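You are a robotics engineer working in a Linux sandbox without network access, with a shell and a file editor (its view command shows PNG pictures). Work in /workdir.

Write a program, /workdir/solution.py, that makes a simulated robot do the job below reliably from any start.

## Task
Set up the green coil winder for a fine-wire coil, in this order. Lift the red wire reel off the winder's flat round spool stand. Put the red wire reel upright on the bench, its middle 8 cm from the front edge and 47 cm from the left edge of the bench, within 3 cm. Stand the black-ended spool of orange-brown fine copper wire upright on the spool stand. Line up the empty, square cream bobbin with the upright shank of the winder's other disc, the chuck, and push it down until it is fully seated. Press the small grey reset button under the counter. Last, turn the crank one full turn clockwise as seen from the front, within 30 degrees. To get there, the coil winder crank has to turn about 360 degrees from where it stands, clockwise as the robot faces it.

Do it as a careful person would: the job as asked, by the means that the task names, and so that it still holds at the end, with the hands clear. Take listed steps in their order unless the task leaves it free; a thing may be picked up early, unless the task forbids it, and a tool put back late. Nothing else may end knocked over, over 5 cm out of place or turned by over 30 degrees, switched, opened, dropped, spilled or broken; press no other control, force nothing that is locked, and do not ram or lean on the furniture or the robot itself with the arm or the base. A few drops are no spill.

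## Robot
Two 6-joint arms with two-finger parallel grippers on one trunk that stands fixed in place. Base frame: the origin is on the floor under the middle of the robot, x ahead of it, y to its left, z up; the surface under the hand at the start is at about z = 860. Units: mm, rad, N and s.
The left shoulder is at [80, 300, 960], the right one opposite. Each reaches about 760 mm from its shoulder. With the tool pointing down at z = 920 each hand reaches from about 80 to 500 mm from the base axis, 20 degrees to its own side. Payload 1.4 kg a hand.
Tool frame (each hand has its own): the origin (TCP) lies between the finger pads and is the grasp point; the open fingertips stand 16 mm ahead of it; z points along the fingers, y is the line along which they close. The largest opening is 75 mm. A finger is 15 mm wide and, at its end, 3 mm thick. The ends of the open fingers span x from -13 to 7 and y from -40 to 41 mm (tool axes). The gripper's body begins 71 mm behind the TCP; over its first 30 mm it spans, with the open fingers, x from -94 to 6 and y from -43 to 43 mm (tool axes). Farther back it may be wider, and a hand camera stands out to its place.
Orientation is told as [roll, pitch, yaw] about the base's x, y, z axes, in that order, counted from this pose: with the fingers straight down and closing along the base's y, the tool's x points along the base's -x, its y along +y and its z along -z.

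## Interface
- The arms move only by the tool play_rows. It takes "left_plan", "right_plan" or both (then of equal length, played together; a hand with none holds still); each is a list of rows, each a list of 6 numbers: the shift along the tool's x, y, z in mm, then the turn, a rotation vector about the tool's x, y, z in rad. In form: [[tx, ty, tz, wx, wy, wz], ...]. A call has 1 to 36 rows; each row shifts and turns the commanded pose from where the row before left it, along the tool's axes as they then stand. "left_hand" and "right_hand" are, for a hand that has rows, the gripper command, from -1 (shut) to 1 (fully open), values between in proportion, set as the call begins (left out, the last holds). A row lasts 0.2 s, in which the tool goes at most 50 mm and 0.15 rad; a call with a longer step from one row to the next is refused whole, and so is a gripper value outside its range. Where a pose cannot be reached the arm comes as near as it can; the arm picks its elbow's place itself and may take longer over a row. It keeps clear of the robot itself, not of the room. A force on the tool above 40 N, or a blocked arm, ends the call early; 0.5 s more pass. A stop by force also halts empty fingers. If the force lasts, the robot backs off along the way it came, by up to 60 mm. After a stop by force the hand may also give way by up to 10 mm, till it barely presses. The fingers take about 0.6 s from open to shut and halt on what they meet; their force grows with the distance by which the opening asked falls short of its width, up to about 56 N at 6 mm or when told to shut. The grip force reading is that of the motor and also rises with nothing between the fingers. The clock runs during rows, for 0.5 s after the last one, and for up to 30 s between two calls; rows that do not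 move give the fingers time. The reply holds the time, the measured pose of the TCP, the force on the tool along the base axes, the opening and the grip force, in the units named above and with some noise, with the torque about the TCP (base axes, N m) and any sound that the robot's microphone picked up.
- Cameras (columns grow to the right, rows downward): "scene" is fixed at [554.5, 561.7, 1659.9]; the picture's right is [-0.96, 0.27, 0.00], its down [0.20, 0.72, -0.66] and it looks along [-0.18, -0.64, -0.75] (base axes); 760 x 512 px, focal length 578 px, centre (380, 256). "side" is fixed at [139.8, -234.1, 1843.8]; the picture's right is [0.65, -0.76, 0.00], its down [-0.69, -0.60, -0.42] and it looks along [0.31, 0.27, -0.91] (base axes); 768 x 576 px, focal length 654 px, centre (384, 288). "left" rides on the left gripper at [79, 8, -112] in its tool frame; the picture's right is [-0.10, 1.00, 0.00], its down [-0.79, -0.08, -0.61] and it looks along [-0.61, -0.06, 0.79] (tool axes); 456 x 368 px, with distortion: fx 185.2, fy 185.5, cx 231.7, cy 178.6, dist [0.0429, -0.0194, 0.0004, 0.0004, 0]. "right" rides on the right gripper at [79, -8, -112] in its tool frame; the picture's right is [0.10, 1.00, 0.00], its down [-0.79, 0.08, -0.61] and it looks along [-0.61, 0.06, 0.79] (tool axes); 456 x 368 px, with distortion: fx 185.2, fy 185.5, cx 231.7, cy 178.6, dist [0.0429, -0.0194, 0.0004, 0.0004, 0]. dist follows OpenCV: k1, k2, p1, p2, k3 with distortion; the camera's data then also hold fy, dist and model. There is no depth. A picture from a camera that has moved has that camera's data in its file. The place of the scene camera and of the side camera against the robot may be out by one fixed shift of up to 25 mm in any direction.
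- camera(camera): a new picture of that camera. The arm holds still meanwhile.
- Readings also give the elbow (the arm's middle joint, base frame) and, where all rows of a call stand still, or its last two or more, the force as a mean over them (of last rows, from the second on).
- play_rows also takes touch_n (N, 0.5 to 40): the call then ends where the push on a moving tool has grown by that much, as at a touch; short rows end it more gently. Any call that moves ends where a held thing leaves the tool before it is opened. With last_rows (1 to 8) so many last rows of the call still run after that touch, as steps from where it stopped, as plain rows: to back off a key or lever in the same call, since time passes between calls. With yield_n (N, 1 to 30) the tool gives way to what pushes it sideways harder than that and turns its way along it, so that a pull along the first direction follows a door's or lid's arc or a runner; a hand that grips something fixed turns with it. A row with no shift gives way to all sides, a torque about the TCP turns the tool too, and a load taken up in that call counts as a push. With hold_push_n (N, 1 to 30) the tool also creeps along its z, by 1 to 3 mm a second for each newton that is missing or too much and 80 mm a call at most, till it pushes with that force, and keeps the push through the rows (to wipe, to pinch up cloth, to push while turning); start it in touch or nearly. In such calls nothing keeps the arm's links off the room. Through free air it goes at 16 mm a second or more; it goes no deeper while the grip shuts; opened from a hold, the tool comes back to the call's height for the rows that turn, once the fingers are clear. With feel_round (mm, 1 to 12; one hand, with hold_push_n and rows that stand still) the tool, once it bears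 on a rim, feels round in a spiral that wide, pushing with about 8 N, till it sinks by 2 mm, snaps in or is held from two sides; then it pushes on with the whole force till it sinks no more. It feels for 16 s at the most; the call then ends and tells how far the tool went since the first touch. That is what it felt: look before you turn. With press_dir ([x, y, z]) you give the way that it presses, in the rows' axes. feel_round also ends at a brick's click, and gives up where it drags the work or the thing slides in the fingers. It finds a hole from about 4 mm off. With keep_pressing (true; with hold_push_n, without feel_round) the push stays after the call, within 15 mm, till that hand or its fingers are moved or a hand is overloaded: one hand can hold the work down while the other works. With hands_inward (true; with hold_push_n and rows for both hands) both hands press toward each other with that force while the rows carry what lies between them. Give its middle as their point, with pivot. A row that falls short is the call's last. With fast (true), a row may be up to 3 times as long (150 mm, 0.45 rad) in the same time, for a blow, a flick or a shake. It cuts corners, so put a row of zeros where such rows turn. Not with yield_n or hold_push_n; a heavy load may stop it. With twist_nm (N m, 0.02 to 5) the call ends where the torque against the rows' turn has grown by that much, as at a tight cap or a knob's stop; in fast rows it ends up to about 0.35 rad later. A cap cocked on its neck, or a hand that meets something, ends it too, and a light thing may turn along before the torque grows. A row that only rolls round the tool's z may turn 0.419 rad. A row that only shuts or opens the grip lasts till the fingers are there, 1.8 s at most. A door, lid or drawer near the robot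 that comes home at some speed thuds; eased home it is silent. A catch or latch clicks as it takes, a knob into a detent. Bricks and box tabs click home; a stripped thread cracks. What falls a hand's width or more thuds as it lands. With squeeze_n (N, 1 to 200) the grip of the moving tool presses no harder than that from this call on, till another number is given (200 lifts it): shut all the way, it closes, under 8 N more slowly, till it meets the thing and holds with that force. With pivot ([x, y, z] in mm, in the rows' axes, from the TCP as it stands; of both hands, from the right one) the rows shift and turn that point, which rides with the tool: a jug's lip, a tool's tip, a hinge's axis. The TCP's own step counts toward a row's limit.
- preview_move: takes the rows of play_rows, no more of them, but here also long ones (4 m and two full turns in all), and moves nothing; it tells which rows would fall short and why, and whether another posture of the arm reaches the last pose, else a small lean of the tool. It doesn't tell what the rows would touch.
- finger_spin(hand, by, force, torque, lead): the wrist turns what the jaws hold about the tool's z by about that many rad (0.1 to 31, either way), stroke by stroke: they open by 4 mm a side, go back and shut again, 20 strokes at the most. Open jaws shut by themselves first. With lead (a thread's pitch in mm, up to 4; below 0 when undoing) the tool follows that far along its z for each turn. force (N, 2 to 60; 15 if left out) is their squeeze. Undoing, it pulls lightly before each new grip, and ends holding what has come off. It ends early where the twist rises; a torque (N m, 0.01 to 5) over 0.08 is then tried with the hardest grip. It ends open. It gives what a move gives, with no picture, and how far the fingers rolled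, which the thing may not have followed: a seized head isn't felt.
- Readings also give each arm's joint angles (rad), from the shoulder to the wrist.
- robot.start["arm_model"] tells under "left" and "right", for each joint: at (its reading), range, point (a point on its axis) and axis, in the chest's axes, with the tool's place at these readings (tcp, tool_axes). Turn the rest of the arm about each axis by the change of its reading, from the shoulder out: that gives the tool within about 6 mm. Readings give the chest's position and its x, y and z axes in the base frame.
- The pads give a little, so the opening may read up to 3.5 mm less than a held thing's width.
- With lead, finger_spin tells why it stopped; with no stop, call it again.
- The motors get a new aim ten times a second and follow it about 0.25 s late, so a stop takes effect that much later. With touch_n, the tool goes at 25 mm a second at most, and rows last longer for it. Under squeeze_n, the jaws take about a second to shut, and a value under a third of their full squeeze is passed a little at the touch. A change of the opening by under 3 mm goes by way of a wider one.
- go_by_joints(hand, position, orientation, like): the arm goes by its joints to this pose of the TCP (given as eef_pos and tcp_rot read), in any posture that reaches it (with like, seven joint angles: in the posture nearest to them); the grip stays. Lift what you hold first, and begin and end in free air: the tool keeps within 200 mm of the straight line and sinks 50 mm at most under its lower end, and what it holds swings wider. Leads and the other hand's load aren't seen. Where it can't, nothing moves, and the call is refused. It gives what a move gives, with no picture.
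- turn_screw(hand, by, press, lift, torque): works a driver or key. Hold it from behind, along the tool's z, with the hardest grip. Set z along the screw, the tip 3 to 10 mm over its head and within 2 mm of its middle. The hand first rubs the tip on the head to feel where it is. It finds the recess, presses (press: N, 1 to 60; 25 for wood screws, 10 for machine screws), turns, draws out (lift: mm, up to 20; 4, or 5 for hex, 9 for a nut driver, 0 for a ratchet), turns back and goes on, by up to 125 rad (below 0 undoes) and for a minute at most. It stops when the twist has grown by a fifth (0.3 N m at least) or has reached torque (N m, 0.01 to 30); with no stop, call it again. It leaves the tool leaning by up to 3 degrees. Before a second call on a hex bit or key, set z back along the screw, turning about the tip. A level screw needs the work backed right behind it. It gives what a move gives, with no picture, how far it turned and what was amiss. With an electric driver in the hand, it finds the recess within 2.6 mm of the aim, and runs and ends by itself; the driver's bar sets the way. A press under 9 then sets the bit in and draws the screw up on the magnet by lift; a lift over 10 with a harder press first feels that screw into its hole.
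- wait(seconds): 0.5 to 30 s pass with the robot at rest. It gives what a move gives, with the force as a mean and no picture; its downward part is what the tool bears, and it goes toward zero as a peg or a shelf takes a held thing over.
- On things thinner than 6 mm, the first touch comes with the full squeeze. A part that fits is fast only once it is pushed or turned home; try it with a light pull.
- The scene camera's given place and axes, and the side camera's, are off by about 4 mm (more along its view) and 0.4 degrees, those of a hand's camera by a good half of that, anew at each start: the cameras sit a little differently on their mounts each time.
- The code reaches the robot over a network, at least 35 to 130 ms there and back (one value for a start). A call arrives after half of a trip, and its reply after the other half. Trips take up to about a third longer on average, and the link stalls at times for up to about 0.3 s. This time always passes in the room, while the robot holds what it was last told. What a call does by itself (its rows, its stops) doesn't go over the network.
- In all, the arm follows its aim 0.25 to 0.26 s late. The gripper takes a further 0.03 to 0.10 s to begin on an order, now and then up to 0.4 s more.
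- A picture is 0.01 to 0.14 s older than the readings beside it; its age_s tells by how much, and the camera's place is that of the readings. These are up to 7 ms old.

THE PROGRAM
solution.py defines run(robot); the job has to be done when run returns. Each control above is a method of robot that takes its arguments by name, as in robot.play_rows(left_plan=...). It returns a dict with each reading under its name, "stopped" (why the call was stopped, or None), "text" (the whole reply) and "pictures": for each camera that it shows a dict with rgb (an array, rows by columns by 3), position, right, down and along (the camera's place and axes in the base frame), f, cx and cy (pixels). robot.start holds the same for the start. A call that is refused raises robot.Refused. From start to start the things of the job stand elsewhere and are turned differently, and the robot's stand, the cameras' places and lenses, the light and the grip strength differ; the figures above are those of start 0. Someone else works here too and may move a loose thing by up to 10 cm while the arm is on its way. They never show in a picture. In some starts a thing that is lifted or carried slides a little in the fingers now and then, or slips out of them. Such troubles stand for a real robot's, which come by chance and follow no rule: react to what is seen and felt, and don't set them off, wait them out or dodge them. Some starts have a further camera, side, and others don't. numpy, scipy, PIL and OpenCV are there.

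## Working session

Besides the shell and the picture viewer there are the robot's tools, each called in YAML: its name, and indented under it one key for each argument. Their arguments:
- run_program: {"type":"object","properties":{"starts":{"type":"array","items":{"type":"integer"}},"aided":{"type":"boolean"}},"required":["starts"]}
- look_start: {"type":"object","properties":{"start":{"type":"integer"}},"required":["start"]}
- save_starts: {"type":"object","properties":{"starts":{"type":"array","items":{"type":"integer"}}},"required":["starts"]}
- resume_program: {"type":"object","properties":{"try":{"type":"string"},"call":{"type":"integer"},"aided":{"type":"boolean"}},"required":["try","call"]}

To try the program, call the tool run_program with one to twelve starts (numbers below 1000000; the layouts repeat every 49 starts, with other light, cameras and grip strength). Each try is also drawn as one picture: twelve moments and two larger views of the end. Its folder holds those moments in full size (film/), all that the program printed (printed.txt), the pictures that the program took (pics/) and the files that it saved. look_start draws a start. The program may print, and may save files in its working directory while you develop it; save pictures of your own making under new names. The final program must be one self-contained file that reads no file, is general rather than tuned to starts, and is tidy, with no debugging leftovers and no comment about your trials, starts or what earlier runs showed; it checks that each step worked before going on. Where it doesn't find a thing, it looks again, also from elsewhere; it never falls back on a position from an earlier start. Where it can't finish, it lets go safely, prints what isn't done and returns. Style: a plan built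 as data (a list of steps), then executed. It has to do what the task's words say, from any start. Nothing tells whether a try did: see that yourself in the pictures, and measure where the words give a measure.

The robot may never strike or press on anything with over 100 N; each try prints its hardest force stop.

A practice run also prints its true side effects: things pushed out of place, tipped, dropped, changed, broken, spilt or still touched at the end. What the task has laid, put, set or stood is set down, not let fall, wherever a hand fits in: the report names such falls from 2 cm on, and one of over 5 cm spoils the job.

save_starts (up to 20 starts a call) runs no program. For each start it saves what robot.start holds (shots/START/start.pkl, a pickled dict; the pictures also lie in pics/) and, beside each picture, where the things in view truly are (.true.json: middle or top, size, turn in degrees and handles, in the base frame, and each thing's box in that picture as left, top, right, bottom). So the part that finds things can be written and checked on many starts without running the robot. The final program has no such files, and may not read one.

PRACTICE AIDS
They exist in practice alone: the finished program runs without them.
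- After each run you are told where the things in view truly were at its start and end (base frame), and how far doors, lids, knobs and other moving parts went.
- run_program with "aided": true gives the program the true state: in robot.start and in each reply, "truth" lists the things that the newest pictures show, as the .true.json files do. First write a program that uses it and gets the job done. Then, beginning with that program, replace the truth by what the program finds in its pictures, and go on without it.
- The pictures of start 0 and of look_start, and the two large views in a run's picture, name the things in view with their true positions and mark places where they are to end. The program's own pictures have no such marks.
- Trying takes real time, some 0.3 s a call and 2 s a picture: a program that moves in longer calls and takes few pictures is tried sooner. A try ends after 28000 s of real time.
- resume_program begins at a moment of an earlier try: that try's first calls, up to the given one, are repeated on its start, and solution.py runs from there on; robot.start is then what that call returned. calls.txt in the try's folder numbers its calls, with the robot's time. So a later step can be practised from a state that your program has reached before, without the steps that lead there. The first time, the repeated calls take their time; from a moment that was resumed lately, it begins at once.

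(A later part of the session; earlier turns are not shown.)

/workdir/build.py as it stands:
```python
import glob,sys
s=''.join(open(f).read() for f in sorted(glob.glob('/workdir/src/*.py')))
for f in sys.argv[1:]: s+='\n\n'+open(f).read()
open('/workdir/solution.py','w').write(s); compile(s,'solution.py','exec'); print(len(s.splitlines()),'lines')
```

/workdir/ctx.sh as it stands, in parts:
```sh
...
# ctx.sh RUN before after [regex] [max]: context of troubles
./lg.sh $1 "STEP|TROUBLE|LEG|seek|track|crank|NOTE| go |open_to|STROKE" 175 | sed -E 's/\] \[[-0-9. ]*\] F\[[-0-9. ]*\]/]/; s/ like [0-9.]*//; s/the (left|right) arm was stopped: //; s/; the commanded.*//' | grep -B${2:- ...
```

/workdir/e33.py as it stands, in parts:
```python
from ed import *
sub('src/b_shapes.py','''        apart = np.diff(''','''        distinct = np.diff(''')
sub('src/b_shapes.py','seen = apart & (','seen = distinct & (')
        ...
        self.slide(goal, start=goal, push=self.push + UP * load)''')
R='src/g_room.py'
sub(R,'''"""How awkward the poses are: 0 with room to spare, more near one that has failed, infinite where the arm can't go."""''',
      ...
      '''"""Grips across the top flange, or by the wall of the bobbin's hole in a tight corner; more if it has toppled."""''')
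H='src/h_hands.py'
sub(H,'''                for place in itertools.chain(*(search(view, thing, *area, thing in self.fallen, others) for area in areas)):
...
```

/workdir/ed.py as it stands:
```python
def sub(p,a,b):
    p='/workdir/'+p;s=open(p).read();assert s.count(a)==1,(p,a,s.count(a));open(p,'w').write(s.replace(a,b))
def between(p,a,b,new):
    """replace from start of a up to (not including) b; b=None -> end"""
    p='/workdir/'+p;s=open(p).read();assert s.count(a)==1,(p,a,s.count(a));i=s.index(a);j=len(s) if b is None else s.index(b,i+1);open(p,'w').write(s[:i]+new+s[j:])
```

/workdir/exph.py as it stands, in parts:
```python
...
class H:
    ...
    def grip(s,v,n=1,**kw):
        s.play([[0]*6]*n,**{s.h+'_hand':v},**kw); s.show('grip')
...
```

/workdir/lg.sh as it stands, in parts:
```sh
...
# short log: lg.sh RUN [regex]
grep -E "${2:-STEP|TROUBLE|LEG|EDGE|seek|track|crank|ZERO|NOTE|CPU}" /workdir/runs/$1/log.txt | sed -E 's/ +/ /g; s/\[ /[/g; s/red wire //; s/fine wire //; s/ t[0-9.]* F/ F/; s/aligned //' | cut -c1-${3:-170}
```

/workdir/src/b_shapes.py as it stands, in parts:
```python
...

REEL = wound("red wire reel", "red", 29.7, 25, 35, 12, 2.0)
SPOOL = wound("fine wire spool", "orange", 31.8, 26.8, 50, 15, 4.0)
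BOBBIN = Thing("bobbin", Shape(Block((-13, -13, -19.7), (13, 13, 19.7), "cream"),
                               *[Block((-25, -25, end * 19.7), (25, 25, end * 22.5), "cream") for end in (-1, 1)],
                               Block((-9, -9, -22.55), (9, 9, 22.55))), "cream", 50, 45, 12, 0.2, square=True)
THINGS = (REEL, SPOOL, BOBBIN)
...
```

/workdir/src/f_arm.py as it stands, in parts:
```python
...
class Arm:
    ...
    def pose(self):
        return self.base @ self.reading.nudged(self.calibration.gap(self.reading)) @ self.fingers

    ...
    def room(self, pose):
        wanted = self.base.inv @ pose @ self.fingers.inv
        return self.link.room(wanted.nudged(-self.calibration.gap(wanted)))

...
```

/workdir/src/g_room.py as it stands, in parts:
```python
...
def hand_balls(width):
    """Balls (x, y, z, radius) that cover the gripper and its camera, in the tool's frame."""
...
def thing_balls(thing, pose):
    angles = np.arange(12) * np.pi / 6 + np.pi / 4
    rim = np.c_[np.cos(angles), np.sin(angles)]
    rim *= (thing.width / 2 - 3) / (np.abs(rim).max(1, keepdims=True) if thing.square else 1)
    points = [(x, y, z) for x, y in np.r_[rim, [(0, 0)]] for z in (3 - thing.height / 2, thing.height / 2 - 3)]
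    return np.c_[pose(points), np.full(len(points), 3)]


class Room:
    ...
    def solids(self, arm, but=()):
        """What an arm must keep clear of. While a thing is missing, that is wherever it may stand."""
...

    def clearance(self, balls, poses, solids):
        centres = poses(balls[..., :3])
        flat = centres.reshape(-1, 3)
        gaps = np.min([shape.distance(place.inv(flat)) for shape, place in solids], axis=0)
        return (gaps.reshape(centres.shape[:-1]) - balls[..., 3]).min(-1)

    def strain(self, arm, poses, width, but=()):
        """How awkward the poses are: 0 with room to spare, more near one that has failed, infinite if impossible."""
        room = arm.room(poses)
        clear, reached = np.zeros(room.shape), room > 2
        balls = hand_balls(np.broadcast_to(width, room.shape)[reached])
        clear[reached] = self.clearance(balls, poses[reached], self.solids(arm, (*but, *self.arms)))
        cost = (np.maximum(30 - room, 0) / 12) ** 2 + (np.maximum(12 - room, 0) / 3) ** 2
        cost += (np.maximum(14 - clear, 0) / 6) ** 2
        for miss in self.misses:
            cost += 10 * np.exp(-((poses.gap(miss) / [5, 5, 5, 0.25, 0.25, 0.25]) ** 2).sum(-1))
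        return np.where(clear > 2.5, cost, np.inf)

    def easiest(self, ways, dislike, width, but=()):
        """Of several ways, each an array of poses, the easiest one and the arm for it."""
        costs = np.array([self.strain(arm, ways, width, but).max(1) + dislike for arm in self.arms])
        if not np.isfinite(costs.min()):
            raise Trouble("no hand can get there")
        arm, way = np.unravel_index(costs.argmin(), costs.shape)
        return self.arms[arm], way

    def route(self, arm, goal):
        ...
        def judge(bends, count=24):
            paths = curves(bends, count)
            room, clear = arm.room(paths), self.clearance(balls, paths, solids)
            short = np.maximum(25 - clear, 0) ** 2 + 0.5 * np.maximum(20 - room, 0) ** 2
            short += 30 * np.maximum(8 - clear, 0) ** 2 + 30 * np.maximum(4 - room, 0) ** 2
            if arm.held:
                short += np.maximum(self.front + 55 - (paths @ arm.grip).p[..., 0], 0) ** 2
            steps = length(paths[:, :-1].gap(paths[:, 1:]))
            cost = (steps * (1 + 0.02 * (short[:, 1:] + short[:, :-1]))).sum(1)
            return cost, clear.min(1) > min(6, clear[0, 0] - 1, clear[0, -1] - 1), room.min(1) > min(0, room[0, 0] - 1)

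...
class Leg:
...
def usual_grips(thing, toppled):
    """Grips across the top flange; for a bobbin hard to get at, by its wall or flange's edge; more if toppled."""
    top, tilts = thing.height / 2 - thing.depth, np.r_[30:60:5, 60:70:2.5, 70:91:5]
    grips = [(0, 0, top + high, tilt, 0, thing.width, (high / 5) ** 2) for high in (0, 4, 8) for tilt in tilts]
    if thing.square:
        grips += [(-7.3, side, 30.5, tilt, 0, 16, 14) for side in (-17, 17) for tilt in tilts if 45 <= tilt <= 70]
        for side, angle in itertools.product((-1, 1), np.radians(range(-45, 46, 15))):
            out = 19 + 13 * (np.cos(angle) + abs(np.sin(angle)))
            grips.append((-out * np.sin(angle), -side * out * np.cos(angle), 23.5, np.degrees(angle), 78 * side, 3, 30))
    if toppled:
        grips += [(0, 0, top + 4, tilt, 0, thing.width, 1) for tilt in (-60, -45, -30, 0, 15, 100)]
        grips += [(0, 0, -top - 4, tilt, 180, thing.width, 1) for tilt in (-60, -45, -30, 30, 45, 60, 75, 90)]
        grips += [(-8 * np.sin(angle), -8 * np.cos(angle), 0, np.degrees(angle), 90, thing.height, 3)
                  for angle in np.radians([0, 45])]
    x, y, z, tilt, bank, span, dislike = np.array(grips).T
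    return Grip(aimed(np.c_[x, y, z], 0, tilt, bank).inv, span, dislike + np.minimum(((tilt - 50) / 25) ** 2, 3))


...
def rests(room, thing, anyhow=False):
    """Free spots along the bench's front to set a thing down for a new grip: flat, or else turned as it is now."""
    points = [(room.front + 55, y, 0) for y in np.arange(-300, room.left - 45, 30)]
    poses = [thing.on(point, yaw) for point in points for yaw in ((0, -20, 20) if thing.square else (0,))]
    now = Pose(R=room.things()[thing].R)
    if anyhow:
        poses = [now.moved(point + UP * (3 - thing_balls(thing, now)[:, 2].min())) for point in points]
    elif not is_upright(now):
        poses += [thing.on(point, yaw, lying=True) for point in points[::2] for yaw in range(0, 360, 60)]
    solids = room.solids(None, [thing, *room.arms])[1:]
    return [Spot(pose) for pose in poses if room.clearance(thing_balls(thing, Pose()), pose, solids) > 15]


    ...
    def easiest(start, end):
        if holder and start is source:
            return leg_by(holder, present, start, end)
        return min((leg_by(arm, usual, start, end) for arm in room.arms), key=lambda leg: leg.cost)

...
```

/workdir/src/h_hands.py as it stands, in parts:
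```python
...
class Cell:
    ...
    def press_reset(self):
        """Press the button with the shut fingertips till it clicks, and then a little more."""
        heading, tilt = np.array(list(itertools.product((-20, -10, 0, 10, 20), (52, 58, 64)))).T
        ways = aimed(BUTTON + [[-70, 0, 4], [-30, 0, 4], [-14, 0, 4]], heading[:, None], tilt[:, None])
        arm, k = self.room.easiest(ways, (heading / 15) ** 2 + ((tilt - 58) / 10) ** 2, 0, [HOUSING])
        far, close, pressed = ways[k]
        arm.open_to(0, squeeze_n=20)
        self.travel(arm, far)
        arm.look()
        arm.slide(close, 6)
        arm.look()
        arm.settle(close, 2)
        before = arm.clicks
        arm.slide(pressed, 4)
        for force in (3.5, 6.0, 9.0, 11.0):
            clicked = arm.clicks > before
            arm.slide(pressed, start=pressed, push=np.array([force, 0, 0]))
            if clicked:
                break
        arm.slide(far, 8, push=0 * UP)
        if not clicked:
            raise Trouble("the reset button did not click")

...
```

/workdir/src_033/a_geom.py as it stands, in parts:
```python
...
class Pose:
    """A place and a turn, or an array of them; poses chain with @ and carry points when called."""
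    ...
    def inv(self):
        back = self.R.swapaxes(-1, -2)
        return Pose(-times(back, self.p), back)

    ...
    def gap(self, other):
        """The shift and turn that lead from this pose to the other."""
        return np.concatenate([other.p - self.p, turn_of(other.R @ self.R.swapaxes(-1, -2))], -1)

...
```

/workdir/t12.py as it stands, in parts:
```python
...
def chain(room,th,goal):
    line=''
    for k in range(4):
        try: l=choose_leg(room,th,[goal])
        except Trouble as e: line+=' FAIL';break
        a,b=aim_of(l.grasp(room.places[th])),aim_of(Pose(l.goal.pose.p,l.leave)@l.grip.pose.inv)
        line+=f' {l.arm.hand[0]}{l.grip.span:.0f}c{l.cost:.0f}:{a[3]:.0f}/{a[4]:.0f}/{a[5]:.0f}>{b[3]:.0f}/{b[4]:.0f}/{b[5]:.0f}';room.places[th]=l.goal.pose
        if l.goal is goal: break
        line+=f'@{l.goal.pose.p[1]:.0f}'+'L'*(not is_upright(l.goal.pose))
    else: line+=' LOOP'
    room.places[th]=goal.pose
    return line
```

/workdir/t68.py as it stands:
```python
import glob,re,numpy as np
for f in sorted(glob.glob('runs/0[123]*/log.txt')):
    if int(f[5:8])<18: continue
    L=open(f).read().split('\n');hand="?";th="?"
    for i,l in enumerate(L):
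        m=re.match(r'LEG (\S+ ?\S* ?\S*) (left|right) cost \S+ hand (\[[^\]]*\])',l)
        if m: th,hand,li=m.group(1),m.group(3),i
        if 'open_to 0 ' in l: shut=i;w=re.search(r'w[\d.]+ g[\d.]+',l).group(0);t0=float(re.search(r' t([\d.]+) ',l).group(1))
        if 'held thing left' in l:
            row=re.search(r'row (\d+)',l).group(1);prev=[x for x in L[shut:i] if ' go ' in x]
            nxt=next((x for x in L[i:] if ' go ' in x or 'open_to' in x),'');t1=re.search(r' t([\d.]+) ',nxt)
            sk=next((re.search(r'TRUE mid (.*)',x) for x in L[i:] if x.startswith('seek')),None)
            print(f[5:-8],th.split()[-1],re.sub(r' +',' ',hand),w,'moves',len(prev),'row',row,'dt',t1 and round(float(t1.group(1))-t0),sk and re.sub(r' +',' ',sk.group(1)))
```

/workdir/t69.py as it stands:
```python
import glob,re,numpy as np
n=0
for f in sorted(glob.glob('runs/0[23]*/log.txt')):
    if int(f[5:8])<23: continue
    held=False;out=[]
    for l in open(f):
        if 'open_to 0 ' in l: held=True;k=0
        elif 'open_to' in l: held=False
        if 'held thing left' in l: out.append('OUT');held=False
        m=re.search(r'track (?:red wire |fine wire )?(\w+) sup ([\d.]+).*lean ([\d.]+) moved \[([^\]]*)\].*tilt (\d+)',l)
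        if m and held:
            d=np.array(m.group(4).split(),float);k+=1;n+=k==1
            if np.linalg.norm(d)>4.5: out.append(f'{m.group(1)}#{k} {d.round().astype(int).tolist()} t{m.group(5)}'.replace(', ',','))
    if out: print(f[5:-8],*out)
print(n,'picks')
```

```bash
cd /workdir; cp -r src src_036; grep -n "clearance(" src/*.py | cut -c1-150; python - <<'E'
from ed import *
sub('src/g_room.py','''    def clearance(self, balls, poses, solids):
''','''    def gaps(self, balls, poses, solids):
        """For each pose, how far each ball is from the nearest solid."""
''')
sub('src/g_room.py','''        return (gaps.reshape(centres.shape[:-1]) - balls[..., 3]).min(-1)
''','''        return gaps.reshape(centres.shape[:-1]) - balls[..., 3]
''')
between('src/g_room.py','        clear, reached = np.zeros(room.shape), room > 2','    def easiest(self, ways','''        cost, reached = np.full(room.shape, np.inf), room > 2
        balls = hand_balls(np.broadcast_to(width, room.shape)[reached])
        gaps = self.gaps(balls, poses[reached], self.solids(arm, (*but, *self.arms)))
        tight = np.maximum(np.where(balls[..., 2] > -10, 9, 14) - gaps, 0).max(-1)
        cost[reached] = np.where(gaps.min(-1) > 2.5, (tight / 6) ** 2, np.inf)
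        cost += (np.maximum(30 - room, 0) / 12) ** 2 + (np.maximum(12 - room, 0) / 3) ** 2
        for miss in self.misses:
            cost += 10 * np.exp(-((poses.gap(miss) / [5, 5, 5, 0.25, 0.25, 0.25]) ** 2).sum(-1))
        return cost

''')
sub('src/g_room.py','self.clearance(balls, paths, solids)','self.gaps(balls, paths, solids).min(-1)')
sub('src/g_room.py','room.clearance(thing_balls(thing, Pose()), pose, solids) > 15','room.gaps(thing_balls(thing, Pose()), pose, solids).min() > 15')
sub('src/g_room.py','(high / 5) ** 2) for high in (0, 4, 8) for','(high / 5) ** 2) for high in (0, 4, 8, 12) for')
sub('src/g_room.py','(0, 0, top + 4, tilt, 0','(0, 0, top + 8, tilt, 0')
sub('src/g_room.py','(0, 0, -top - 4, tilt','(0, 0, -top - 8, tilt')
sub('src/b_shapes.py','29.7, 25, 35, 12, 2.0','29.7, 25, 35, 16, 2.0')
sub('src/b_shapes.py','31.8, 26.8, 50, 15, 4.0','31.8, 26.8, 50, 20, 4.0')
sub('src/b_shapes.py','"cream", 50, 45, 12, 0.2','"cream", 50, 45, 16, 0.2')
sub('t12.py',"c{l.cost:.0f}:","z{l.grip.pose.inv.p[2]:.0f}c{l.cost:.0f}:")
sub('t12.py',"{a[3]:.0f}/{a[4]:.0f}/{a[5]:.0f}>{b[3]:.0f}/{b[4]:.0f}/{b[5]:.0f}","{a[3]:.0f}/{a[4]:.0f}")
E
time (OMP_NUM_THREADS=1 python t12m.py 0 > o0.txt & OMP_NUM_THREADS=1 python t12m.py 1 > o1.txt; wait); sort -n o0.txt o1.txt
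```

```text
src/g_room.py:66:    def clearance(self, balls, poses, solids):
src/g_room.py:77:        clear[reached] = self.clearance(balls, poses[reached], self.solids(arm, (*but, *self.arms)))
src/g_room.py:106:            room, clear = arm.room(paths), self.clearance(balls, paths, solids)
src/g_room.py:263:    return [Spot(pose) for pose in poses if room.clearance(thing_balls(thing, Pose()), pose, solids) > 15]
 0 | r59z2c2:44/60 | r64z5c1:20/55 | l50z11c3:-5/60 5s
 1 | r59z2c1:4/55 | r64z5c1:25/55 | l50z6c1:-11/55 4s
 2 | r59z6c2:15/55 | r64z5c1:24/55 | l50z6c1:-18/55 4s
 3 | l59z9c4:23/70 | l64z5c3:10/75 | l50z11c3:2/60@120 l50z7c3:20/75 5s
 4 | r59z2c1:6/60 | r64z5c1:26/55 | l50z6c1:1/55 3s
 5 | r59z2c1:6/60 | r64z5c1:23/60 | l50z6c1:-22/50 4s
 6 | r59z2c1:11/60 | r64z5c1:22/55 | l50z6c1:-2/55 4s
 7 | r59z2c1:26/55 | r64z5c1:22/55 | l50z6c1:32/55 4s
 8 | l59z6c3:-56/55 | r64z5c1:28/60 | l50z6c1:9/50 5s
 9 | r59z2c1:8/60 | r64z5c1:19/55 | l50z6c4:-84/55 4s
10 | r59z2c1:19/62 | l64z5c1:-7/60 | l50z7c1:37/45 4s
11 | r59z6c1:1/45 | r64z5c1:18/50 | r50z11c3:40/60 4s
12 | r59z2c1:7/60 | r64z5c1:20/55 | l50z11c3:6/60 4s
13 | r59z6c1:7/55 | r64z5c1:22/55 | l50z6c1:-8/55 4s
14 | r59z5c2:28/50 | l64z5c2:-8/68 | l50z6c1:-20/55 4s
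15 | r59z5c1:1/50 | r64z5c1:21/50 | l50z14c8:-20/62 4s
16 | r59z6c2:37/60 | r64z5c1:26/55 | l50z6c1:-40/55 3s
17 | r59z2c1:14/60 | r64z5c1:29/55 | l50z6c2:-53/55 4s
18 | r59z6c1:1/45 | r64z5c1:18/50 | l50z14c8:-3/63 4s
19 | l59z2c1:-50/60 | r64z5c1:29/50 | l50z6c1:29/50 5s
20 | r59z6c1:10/55 | r64z5c1:34/60 | l50z6c2:-45/55 4s
21 | r59z2c1:10/60 | r64z5c1:22/50 | l50z14c8:-20/62 3s
22 | l59z6c2:-17/60 | r64z5c1:14/55 | l50z6c1:-44/55 4s
23 | r59z2c1:16/60 | r64z5c1:17/55 | l50z11c8:-22/60 3s
24 | r59z2c1:1/55 | r64z5c1:17/50 | l50z6c1:-3/55 4s
25 | r59z2c1:10/60 | l64z5c1:0/62 | l50z6c1:-7/50 3s
26 | r59z2c1:6/60 | r64z5c1:26/50 | r50z11c8:26/60 3s
27 | r59z6c2:41/55 | r64z5c1:27/55 | l50z11c3:-46/60 3s
28 | r59z2c1:9/60 | l64z5c4:3/62 | l16z30c16:10/55 7s
29 | r59z2c2:-1/60 | r64z5c1:36/60 | l50z6c1:-7/55 3s
30 | l59z2c1:-16/60 | l64z5c2:-3/60 | l50z11c7:16/60 3s
31 | r59z2c1:-1/60 | r64z5c1:21/55 | l50z6c1:-2/55 3s
32 | r59z6c1:5/55 | l64z5c1:-4/67 | l50z11c8:-57/60 3s
33 | r59z2c1:2/60 | r64z5c1:32/55 | l50z11c3:9/60 3s
34 | r59z2c1:4/60 | r64z5c1:24/55 | l50z6c1:-30/55 4s
35 | r59z2c1:5/60 | r64z5c1:23/55 | l50z6c2:-50/55 4s
36 | r59z5c2:4/50 | r64z5c1:17/50 | l16z30c20:-36/67 8s
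37 | r59z2c1:2/55 | r64z5c1:24/55 | l50z6c1:1/55 5s
38 | r59z5c2:37/50 | r64z5c1:23/55 | l50z6c2:-54/55 4s
39 | r59z6c2:1/55 | r64z5c1:27/50 | r50z11c3:12/60 4s
40 | r59z2c1:7/60 | r64z5c1:18/50 | l50z14c9:-43/63 8s
41 | r59z2c1:5/65 | r64z5c1:27/60 | l50z6c1:-12/50 3s
42 | r59z6c2:6/55 | r64z5c1:30/65 | l50z6c1:-10/55 3s
43 | r59z6c2:5/55 | r64z5c1:20/55 | l50z6c1:-34/55 4s
44 | r59z6c2:36/45 | r64z5c1:22/50 | r50z11c3:-4/60 4s
45 | r59z2c2:51/65 | r64z5c1:26/55 | l50z6c1:-27/55 4s
46 | r59z6c2:32/55 | r64z5c1:23/55 | l50z11c3:-37/60 3s
47 | r59z2c1:1/55 | r64z5c1:35/63 | l50z6c5:-14/55 3s
48 | r59z6c2:-1/55 | r64z5c1:33/55 | l50z6c1:-3/55 3s
real	1m48.028s
user	3m13.222s
sys	0m7.337s
```

```bash
cd /workdir; python build.py hooks.py
```

```text
1818 lines
```

run_program:
  starts: [176,190,183,112,3,211,223,134]
  aided: true

```text
start 176: the program ran to its end; ended at 310 s after 151 calls; force stops 0; side effects: none; picture: runs/037_start176/film.png
truly, at the start (base frame, mm): insulated wire reel middle [622.0, -51.0, 1001.0], turned 29.0 degrees; fine copper wire spool middle [473.0, 231.0, 885.0], turned 164.0 degrees; winder spool stand top [610.0, -55.0, 984.0], turned -90.0 degrees; coil bobbin middle [677.0, 212.0, 882.0], turned -7.0 degrees; winder chuck top [590.0, 80.0, 987.0], turned -90.0 degrees; coil winder reset button middle [507.0, 85.0, 898.0], slid to -0.0 (shut 0.0, open 3.0); coil winder crank middle [475.0, -40.0, 899.0], turned to -0.0 degrees (shut 0.0, open 360.0); new field coil middle [537.0, -370.0, 876.0], turned -90.0 degrees; winding bench left drawer middle [584.0, -200.0, 743.0], slid to 0.0 (shut 0.0, open 386.0); varnish brush middle [637.0, -480.0, 867.0], turned -170.0 degrees; varnish tin middle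 [697.0, -370.0, 890.0], turned -90.0 degrees; coil winder spindle middle [590.0, 80.0, 986.0], turned to 0.0 degrees (shut 0.0, open 360.0)
truly, at the end (base frame, mm): insulated wire reel middle [460.0, -169.0, 877.0], turned 33.0 degrees; fine copper wire spool middle [613.0, -54.0, 1009.0], turned 149.0 degrees; winder spool stand top [610.0, -55.0, 984.0], turned -90.0 degrees; coil bobbin middle [592.0, 80.0, 1009.0], turned 30.0 degrees; winder chuck top [590.0, 80.0, 987.0], turned -61.0 degrees; coil winder reset button middle [507.0, 85.0, 898.0], slid to -0.0 (shut 0.0, open 3.0); coil winder crank middle [475.0, -38.0, 899.0], turned to 363.6 degrees (shut 0.0, open 360.0); new field coil middle [537.0, -370.0, 876.0], turned -90.0 degrees; coil winder spindle middle [590.0, 80.0, 986.0], turned to 2908.9 degrees (shut 0.0, open 360.0); varnish brush middle [637.0, -480.0, 867.0], turned -170.0 degrees
truly, parts that move: coil winder reset button slides from 0 (shut) to 3 (open) mm: -0 at the start, -0 to 3 on the way, -0 at the end; coil winder crank turns from 0 (shut) to 360 (open) degrees: -0 at the start, -0.2 to 363.6 on the way, 363.6 at the end; winding bench left drawer slides from 0 (shut) to 386 (open) mm: 0 at the start, 0 to 0 on the way, 0 at the end; coil winder spindle turns from 0 (shut) to 360 (open) degrees: 0 at the start, -1.7 to 2908.9 on the way, 2908.9 at the end
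The winder is set up.

start 190: the program ran to its end; ended at 307 s after 144 calls; force stops 0; side effects: none; picture: runs/037_start190/film.png
truly, at the start (base frame, mm): insulated wire reel middle [596.0, -55.0, 1001.0], turned 133.0 degrees; fine copper wire spool middle [440.0, 111.0, 885.0], turned -40.0 degrees; winder spool stand top [610.0, -55.0, 984.0], turned -90.0 degrees; coil bobbin middle [697.0, 254.0, 882.0], turned -34.0 degrees; winder chuck top [590.0, 80.0, 987.0], turned -90.0 degrees; coil winder reset button middle [507.0, 85.0, 898.0], slid to -0.0 (shut 0.0, open 3.0); coil winder crank middle [475.0, -40.0, 899.0], turned to -0.0 degrees (shut 0.0, open 360.0); new field coil middle [512.0, -370.0, 876.0], turned -90.0 degrees; winding bench left drawer middle [584.0, -200.0, 743.0], slid to 0.0 (shut 0.0, open 386.0); varnish brush middle [612.0, -480.0, 867.0], turned -170.0 degrees; varnish tin middle [672.0, -370.0, 890.0], turned -90.0 degrees; coil winder spindle middle [590.0, 80.0, 986.0], turned to 0.0 degrees (shut 0.0, open 360.0)
truly, at the end (base frame, mm): insulated wire reel middle [462.0, -171.0, 877.0], turned 133.0 degrees; fine copper wire spool middle [608.0, -56.0, 1009.0], turned -48.0 degrees; winder spool stand top [610.0, -55.0, 984.0], turned -90.0 degrees; coil bobbin middle [590.0, 79.0, 1009.0], turned 29.0 degrees; winder chuck top [590.0, 80.0, 987.0], turned -61.0 degrees; coil winder reset button middle [507.0, 85.0, 898.0], slid to -0.0 (shut 0.0, open 3.0); coil winder crank middle [475.0, -38.0, 899.0], turned to 363.7 degrees (shut 0.0, open 360.0); new field coil middle [512.0, -370.0, 876.0], turned -90.0 degrees; varnish brush middle [612.0, -480.0, 867.0], turned -170.0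 degrees; coil winder spindle middle [590.0, 80.0, 986.0], turned to 2909.3 degrees (shut 0.0, open 360.0); varnish tin middle [672.0, -370.0, 890.0], turned -90.0 degrees; winding bench left drawer middle [584.0, -200.0, 743.0], slid to 0.0 (shut 0.0, open 386.0)
truly, parts that move: coil winder reset button slides from 0 (shut) to 3 (open) mm: -0 at the start, -0 to 3 on the way, -0 at the end; coil winder crank turns from 0 (shut) to 360 (open) degrees: -0 at the start, -0.1 to 363.7 on the way, 363.7 at the end; winding bench left drawer slides from 0 (shut) to 386 (open) mm: 0 at the start, 0 to 0 on the way, 0 at the end; coil winder spindle turns from 0 (shut) to 360 (open) degrees: 0 at the start, -1 to 2909.3 on the way, 2909.3 at the end
The winder is set up.

start 183: the program ran to its end; ended at 310 s after 145 calls; force stops 0; side effects: none; picture: runs/037_start183/film.png
truly, at the start (base frame, mm): insulated wire reel middle [586.0, -153.0, 1001.0], turned 124.0 degrees; fine copper wire spool middle [456.0, -42.0, 885.0], turned 92.0 degrees; winder spool stand top [610.0, -155.0, 984.0], turned -90.0 degrees; coil bobbin middle [724.0, 48.0, 882.0], turned 54.0 degrees; winder chuck top [590.0, -20.0, 987.0], turned -90.0 degrees; coil winder reset button middle [507.0, -15.0, 898.0], slid to -0.0 (shut 0.0, open 3.0); coil winder crank middle [475.0, -140.0, 899.0], turned to -0.0 degrees (shut 0.0, open 360.0); new field coil middle [529.0, -470.0, 876.0], turned -90.0 degrees; winding bench left drawer middle [584.0, -300.0, 743.0], slid to 0.0 (shut 0.0, open 386.0); varnish tin middle [689.0, -470.0, 890.0], turned -90.0 degrees; coil winder spindle middle [590.0, -20.0, 986.0], turned to 0.0 degrees (shut 0.0, open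 360.0); varnish brush middle [629.0, -580.0, 867.0], turned -170.0 degrees
truly, at the end (base frame, mm): insulated wire reel middle [457.0, -271.0, 877.0], turned 123.0 degrees; fine copper wire spool middle [607.0, -155.0, 1009.0], turned 85.0 degrees; winder spool stand top [610.0, -155.0, 984.0], turned -90.0 degrees; coil bobbin middle [589.0, -19.0, 1009.0], turned 86.0 degrees; winder chuck top [590.0, -20.0, 987.0], turned -92.0 degrees; coil winder reset button middle [507.0, -15.0, 898.0], slid to -0.0 (shut 0.0, open 3.0); coil winder crank middle [475.0, -140.0, 899.0], turned to 359.8 degrees (shut 0.0, open 360.0); new field coil middle [529.0, -470.0, 876.0], turned -90.0 degrees; winding bench left drawer middle [584.0, -300.0, 743.0], slid to 0.0 (shut 0.0, open 386.0)
truly, parts that move: coil winder reset button slides from 0 (shut) to 3 (open) mm: -0 at the start, -0 to 3 on the way, -0 at the end; coil winder crank turns from 0 (shut) to 360 (open) degrees: -0 at the start, -0.3 to 359.8 on the way, 359.8 at the end; winding bench left drawer slides from 0 (shut) to 386 (open) mm: 0 at the start, 0 to 0 on the way, 0 at the end; coil winder spindle turns from 0 (shut) to 360 (open) degrees: 0 at the start, -2.4 to 2878.5 on the way, 2878.5 at the end
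The winder is set up.

start 112: the program ran to its end; ended at 330 s after 159 calls; force stops 0; side effects: none; picture: runs/037_start112/film.png
truly, at the start (base frame, mm): insulated wire reel middle [569.0, -58.0, 1001.0], turned -10.0 degrees; fine copper wire spool middle [456.0, 260.0, 885.0], turned 14.0 degrees; winder spool stand top [610.0, -55.0, 984.0], turned -90.0 degrees; coil bobbin middle [422.0, 167.0, 882.0], turned -20.0 degrees; winder chuck top [590.0, 80.0, 987.0], turned -90.0 degrees; coil winder reset button middle [507.0, 85.0, 898.0], slid to -0.0 (shut 0.0, open 3.0); coil winder crank middle [475.0, -40.0, 899.0], turned to -0.0 degrees (shut 0.0, open 360.0); new field coil middle [446.0, -370.0, 876.0], turned -90.0 degrees; varnish brush middle [546.0, -480.0, 867.0], turned -170.0 degrees; varnish tin middle [606.0, -370.0, 890.0], turned -90.0 degrees; winding bench left drawer middle [584.0, -200.0, 743.0], slid to 0.0 (shut 0.0, open 386.0); coil winder spindle middle [590.0, 80.0, 986.0], turned to 0.0 degrees (shut 0.0, open 360.0)
truly, at the end (base frame, mm): insulated wire reel middle [459.0, -170.0, 877.0], turned -36.0 degrees; fine copper wire spool middle [610.0, -53.0, 1009.0], turned 8.0 degrees; winder spool stand top [610.0, -55.0, 984.0], turned -90.0 degrees; coil bobbin middle [591.0, 81.0, 1009.0], turned 30.0 degrees; winder chuck top [590.0, 80.0, 987.0], turned -60.0 degrees; coil winder reset button middle [507.0, 85.0, 898.0], slid to -0.0 (shut 0.0, open 3.0); coil winder crank middle [475.0, -38.0, 899.0], turned to 363.8 degrees (shut 0.0, open 360.0); new field coil middle [446.0, -370.0, 876.0], turned -90.0 degrees; varnish brush middle [546.0, -480.0, 867.0], turned -170.0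 degrees; varnish tin middle [606.0, -370.0, 890.0], turned -90.0 degrees; coil winder spindle middle [590.0, 80.0, 986.0], turned to 2910.1 degrees (shut 0.0, open 360.0)
truly, parts that move: coil winder reset button slides from 0 (shut) to 3 (open) mm: -0 at the start, -0 to 3 on the way, -0 at the end; coil winder crank turns from 0 (shut) to 360 (open) degrees: -0 at the start, -0.2 to 363.8 on the way, 363.8 at the end; winding bench left drawer slides from 0 (shut) to 386 (open) mm: 0 at the start, 0 to 0 on the way, 0 at the end; coil winder spindle turns from 0 (shut) to 360 (open) degrees: 0 at the start, -1.4 to 2910.1 on the way, 2910.1 at the end
The winder is set up.

start 3: the program ran to its end; ended at 335 s after 166 calls; force stops 0; side effects: none; picture: runs/037_start3/film.png
truly, at the start (base frame, mm): insulated wire reel middle [715.0, 296.0, 1001.0], turned -60.0 degrees; winding bench top [860.0, -350.0, 860.0], turned -90.0 degrees; fine copper wire spool middle [598.0, 501.0, 885.0], turned 108.0 degrees; winder spool stand top [760.0, 295.0, 984.0], turned -90.0 degrees; coil bobbin middle [682.0, 560.0, 882.0], turned 2.0 degrees; winder chuck top [740.0, 430.0, 987.0], turned -90.0 degrees; coil winder reset button middle [657.0, 435.0, 898.0], slid to -0.0 (shut 0.0, open 3.0); coil winder crank middle [625.0, 310.0, 899.0], turned to -0.0 degrees (shut 0.0, open 360.0); varnish brush middle [686.0, -130.0, 867.0], turned -170.0 degrees; new field coil middle [586.0, -20.0, 876.0], turned -90.0 degrees; coil winder spindle middle [740.0, 430.0, 986.0], turned to 0.0 degrees (shut 0.0, open 360.0); winding bench left drawer middle [734.0, 150.0, 743.0], slid to 0.0 (shut 0.0, open 386.0); varnish tin middle [746.0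, -20.0, 890.0], turned -90.0 degrees
truly, at the end (base frame, mm): insulated wire reel middle [605.0, 180.0, 877.0], turned -47.0 degrees; fine copper wire spool middle [757.0, 294.0, 1009.0], turned 108.0 degrees; winder spool stand top [760.0, 295.0, 984.0], turned -90.0 degrees; coil bobbin middle [742.0, 429.0, 1009.0], turned -4.0 degrees; winder chuck top [740.0, 430.0, 987.0], turned -93.0 degrees; coil winder reset button middle [657.0, 435.0, 898.0], slid to -0.0 (shut 0.0, open 3.0); coil winder crank middle [625.0, 310.0, 899.0], turned to 359.6 degrees (shut 0.0, open 360.0)
truly, parts that move: coil winder reset button slides from 0 (shut) to 3 (open) mm: -0 at the start, -0 to 2.3 on the way, -0 at the end; coil winder crank turns from 0 (shut) to 360 (open) degrees: -0 at the start, -0.4 to 359.6 on the way, 359.6 at the end; coil winder spindle turns from 0 (shut) to 360 (open) degrees: 0 at the start, -3.1 to 2876.7 on the way, 2876.7 at the end; winding bench left drawer slides from 0 (shut) to 386 (open) mm: 0 at the start, 0 to 0 on the way, 0 at the end
The winder is set up.

start 211: the program ran to its end; ended at 358 s after 163 calls; force stops 0; side effects: none; picture: runs/037_start211/film.png
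truly, at the start (base frame, mm): insulated wire reel middle [598.0, -164.0, 1001.0], turned 113.0 degrees; fine copper wire spool middle [459.0, 92.0, 885.0], turned -166.0 degrees; winder spool stand top [610.0, -155.0, 984.0], turned -90.0 degrees; coil bobbin middle [698.0, 151.0, 882.0], turned 160.0 degrees; winder chuck top [590.0, -20.0, 987.0], turned -90.0 degrees; coil winder reset button middle [507.0, -15.0, 898.0], slid to -0.0 (shut 0.0, open 3.0); coil winder crank middle [475.0, -140.0, 899.0], turned to -0.0 degrees (shut 0.0, open 360.0); new field coil middle [528.0, -470.0, 876.0], turned -90.0 degrees; winding bench left drawer middle [584.0, -300.0, 743.0], slid to 0.0 (shut 0.0, open 386.0); varnish tin middle [688.0, -470.0, 890.0], turned -90.0 degrees; coil winder spindle middle [590.0, -20.0, 986.0], turned to 0.0 degrees (shut 0.0, open 360.0); varnish brush middle [628.0, -580.0, 867.0], turned -170.0 degrees
truly, at the end (base frame, mm): insulated wire reel middle [458.0, -270.0, 877.0], turned 96.0 degrees; fine copper wire spool middle [608.0, -154.0, 1009.0], turned 178.0 degrees; winder spool stand top [610.0, -155.0, 984.0], turned -90.0 degrees; coil bobbin middle [592.0, -20.0, 1009.0], turned 168.0 degrees; winder chuck top [590.0, -20.0, 987.0], turned -103.0 degrees; coil winder reset button middle [507.0, -15.0, 898.0], slid to -0.0 (shut 0.0, open 3.0); coil winder crank middle [475.0, -141.0, 899.0], turned to 358.3 degrees (shut 0.0, open 360.0); new field coil middle [528.0, -470.0, 876.0], turned -90.0 degrees; blue component cabinet motors six volt drawer middle [157.0, 753.0, 1096.0], slid to -0.0 (shut 0.0, open 125.0); blue component cabinet valves drawer middle [157.0, 753.0, 1021.0], slid to -0.0 (shut 0.0, open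 125.0); winding bench left drawer middle [584.0, -300.0, 743.0], slid to 0.0 (shut 0.0, open 386.0)
truly, parts that move: coil winder reset button slides from 0 (shut) to 3 (open) mm: -0 at the start, -0 to 3 on the way, -0 at the end; coil winder crank turns from 0 (shut) to 360 (open) degrees: -0 at the start, -0.5 to 358.3 on the way, 358.3 at the end; winding bench left drawer slides from 0 (shut) to 386 (open) mm: 0 at the start, 0 to 0 on the way, 0 at the end; coil winder spindle turns from 0 (shut) to 360 (open) degrees: 0 at the start, -3.7 to 2866.7 on the way, 2866.7 at the end; blue component cabinet motors six volt drawer slides from 0 (shut) to 125 (open) mm: -0 at the start, -0 to -0 on the way, -0 at the end; blue component cabinet valves drawer slides from 0 (shut) to 125 (open) mm: -0 at the start, -0 to -0 on the way, -0 at the end; blue component cabinet tuners drawer slides from 0 (shut) to 125 (open) mm: 0 at the start, 0 to 0 on the way, 0 at the end
Trouble: the right arm was stopped: stopped in row 16 (right hand): the held thing left the tool; the commanded pose is now the measured one.
The winder is set up.

start 223: the program ran to its end; ended at 349 s after 165 calls; force stops 0; side effects: none; picture: runs/037_start223/film.png
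truly, at the start (base frame, mm): insulated wire reel middle [626.0, -108.0, 1001.0], turned 124.0 degrees; fine copper wire spool middle [444.0, 183.0, 885.0], turned -123.0 degrees; winder spool stand top [610.0, -105.0, 984.0], turned -90.0 degrees; coil bobbin middle [579.0, 166.0, 882.0], turned -136.0 degrees; winder chuck top [590.0, 30.0, 987.0], turned -90.0 degrees; coil winder reset button middle [507.0, 35.0, 898.0], slid to -0.0 (shut 0.0, open 3.0); coil winder crank middle [475.0, -90.0, 899.0], turned to -0.0 degrees (shut 0.0, open 360.0); new field coil middle [490.0, -386.0, 876.0], turned -90.0 degrees; winding bench left drawer middle [584.0, -250.0, 743.0], slid to 0.0 (shut 0.0, open 386.0); varnish tin middle [650.0, -386.0, 890.0], turned -90.0 degrees; varnish brush middle [590.0, -496.0, 867.0], turned -170.0 degrees; coil winder spindle middle [590.0, 30.0, 986.0], turned to 0.0 degrees (shut 0.0, open 360.0)
truly, at the end (base frame, mm): insulated wire reel middle [459.0, -219.0, 877.0], turned 87.0 degrees; fine copper wire spool middle [609.0, -106.0, 1009.0], turned -139.0 degrees; winder spool stand top [610.0, -105.0, 984.0], turned -90.0 degrees; coil bobbin middle [592.0, 30.0, 1009.0], turned -66.0 degrees; winder chuck top [590.0, 30.0, 987.0], turned -66.0 degrees; coil winder reset button middle [507.0, 35.0, 898.0], slid to -0.0 (shut 0.0, open 3.0); coil winder crank middle [475.0, -88.0, 899.0], turned to 363.0 degrees (shut 0.0, open 360.0); new field coil middle [490.0, -386.0, 876.0], turned -90.0 degrees; varnish brush middle [590.0, -496.0, 867.0], turned -170.0 degrees; varnish tin middle [650.0, -386.0, 890.0], turned -90.0 degrees; winding bench left drawer middle [584.0, -250.0, 743.0], slid to 0.0 (shut 0.0,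 open 386.0); coil winder spindle middle [590.0, 30.0, 986.0], turned to 2904.4 degrees (shut 0.0, open 360.0)
truly, parts that move: coil winder reset button slides from 0 (shut) to 3 (open) mm: -0 at the start, -0 to 3 on the way, -0 at the end; coil winder crank turns from 0 (shut) to 360 (open) degrees: -0 at the start, -0 to 363 on the way, 363 at the end; winding bench left drawer slides from 0 (shut) to 386 (open) mm: 0 at the start, 0 to 0 on the way, 0 at the end; coil winder spindle turns from 0 (shut) to 360 (open) degrees: 0 at the start, 0 to 2904.4 on the way, 2904.4 at the end
Trouble: the red wire reel is not between the fingers.
The winder is set up.

start 134: the program ran to its end; ended at 419 s after 206 calls; force stops 0; side effects: none; picture: runs/037_start134/film.png
truly, at the start (base frame, mm): insulated wire reel middle [586.0, -153.0, 1001.0], turned 124.0 degrees; fine copper wire spool middle [456.0, -42.0, 885.0], turned 92.0 degrees; winder spool stand top [610.0, -155.0, 984.0], turned -90.0 degrees; coil bobbin middle [724.0, 48.0, 882.0], turned 54.0 degrees; winder chuck top [590.0, -20.0, 987.0], turned -90.0 degrees; coil winder reset button middle [507.0, -15.0, 898.0], slid to -0.0 (shut 0.0, open 3.0); coil winder crank middle [475.0, -140.0, 899.0], turned to -0.0 degrees (shut 0.0, open 360.0); new field coil middle [529.0, -470.0, 876.0], turned -90.0 degrees; winding bench left drawer middle [584.0, -300.0, 743.0], slid to 0.0 (shut 0.0, open 386.0); varnish tin middle [689.0, -470.0, 890.0], turned -90.0 degrees; coil winder spindle middle [590.0, -20.0, 986.0], turned to 0.0 degrees (shut 0.0, open 360.0); varnish brush middle [629.0, -580.0, 867.0], turned -170.0 degrees
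truly, at the end (base frame, mm): insulated wire reel middle [463.0, -270.0, 877.0], turned 118.0 degrees; fine copper wire spool middle [608.0, -155.0, 1009.0], turned 84.0 degrees; winder spool stand top [610.0, -155.0, 984.0], turned -90.0 degrees; coil bobbin middle [589.0, -19.0, 1009.0], turned 112.0 degrees; winder chuck top [590.0, -20.0, 987.0], turned -65.0 degrees; coil winder reset button middle [507.0, -15.0, 898.0], slid to -0.0 (shut 0.0, open 3.0); coil winder crank middle [475.0, -138.0, 899.0], turned to 363.1 degrees (shut 0.0, open 360.0); new field coil middle [529.0, -470.0, 876.0], turned -90.0 degrees; winding bench left drawer middle [584.0, -300.0, 743.0], slid to 0.0 (shut 0.0, open 386.0)
truly, parts that move: coil winder reset button slides from 0 (shut) to 3 (open) mm: -0 at the start, -0 to 3 on the way, -0 at the end; coil winder crank turns from 0 (shut) to 360 (open) degrees: -0 at the start, -0 to 363.1 on the way, 363.1 at the end; winding bench left drawer slides from 0 (shut) to 386 (open) mm: 0 at the start, 0 to 0 on the way, 0 at the end; coil winder spindle turns from 0 (shut) to 360 (open) degrees: 0 at the start, 0 to 2905 on the way, 2905 at the end
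Trouble: the right arm was stopped: stopped in row 7 (right hand): the held thing left the tool; the commanded pose is now the measured one.
Trouble: the red wire reel moved as the hand came.
The winder is set up.
```

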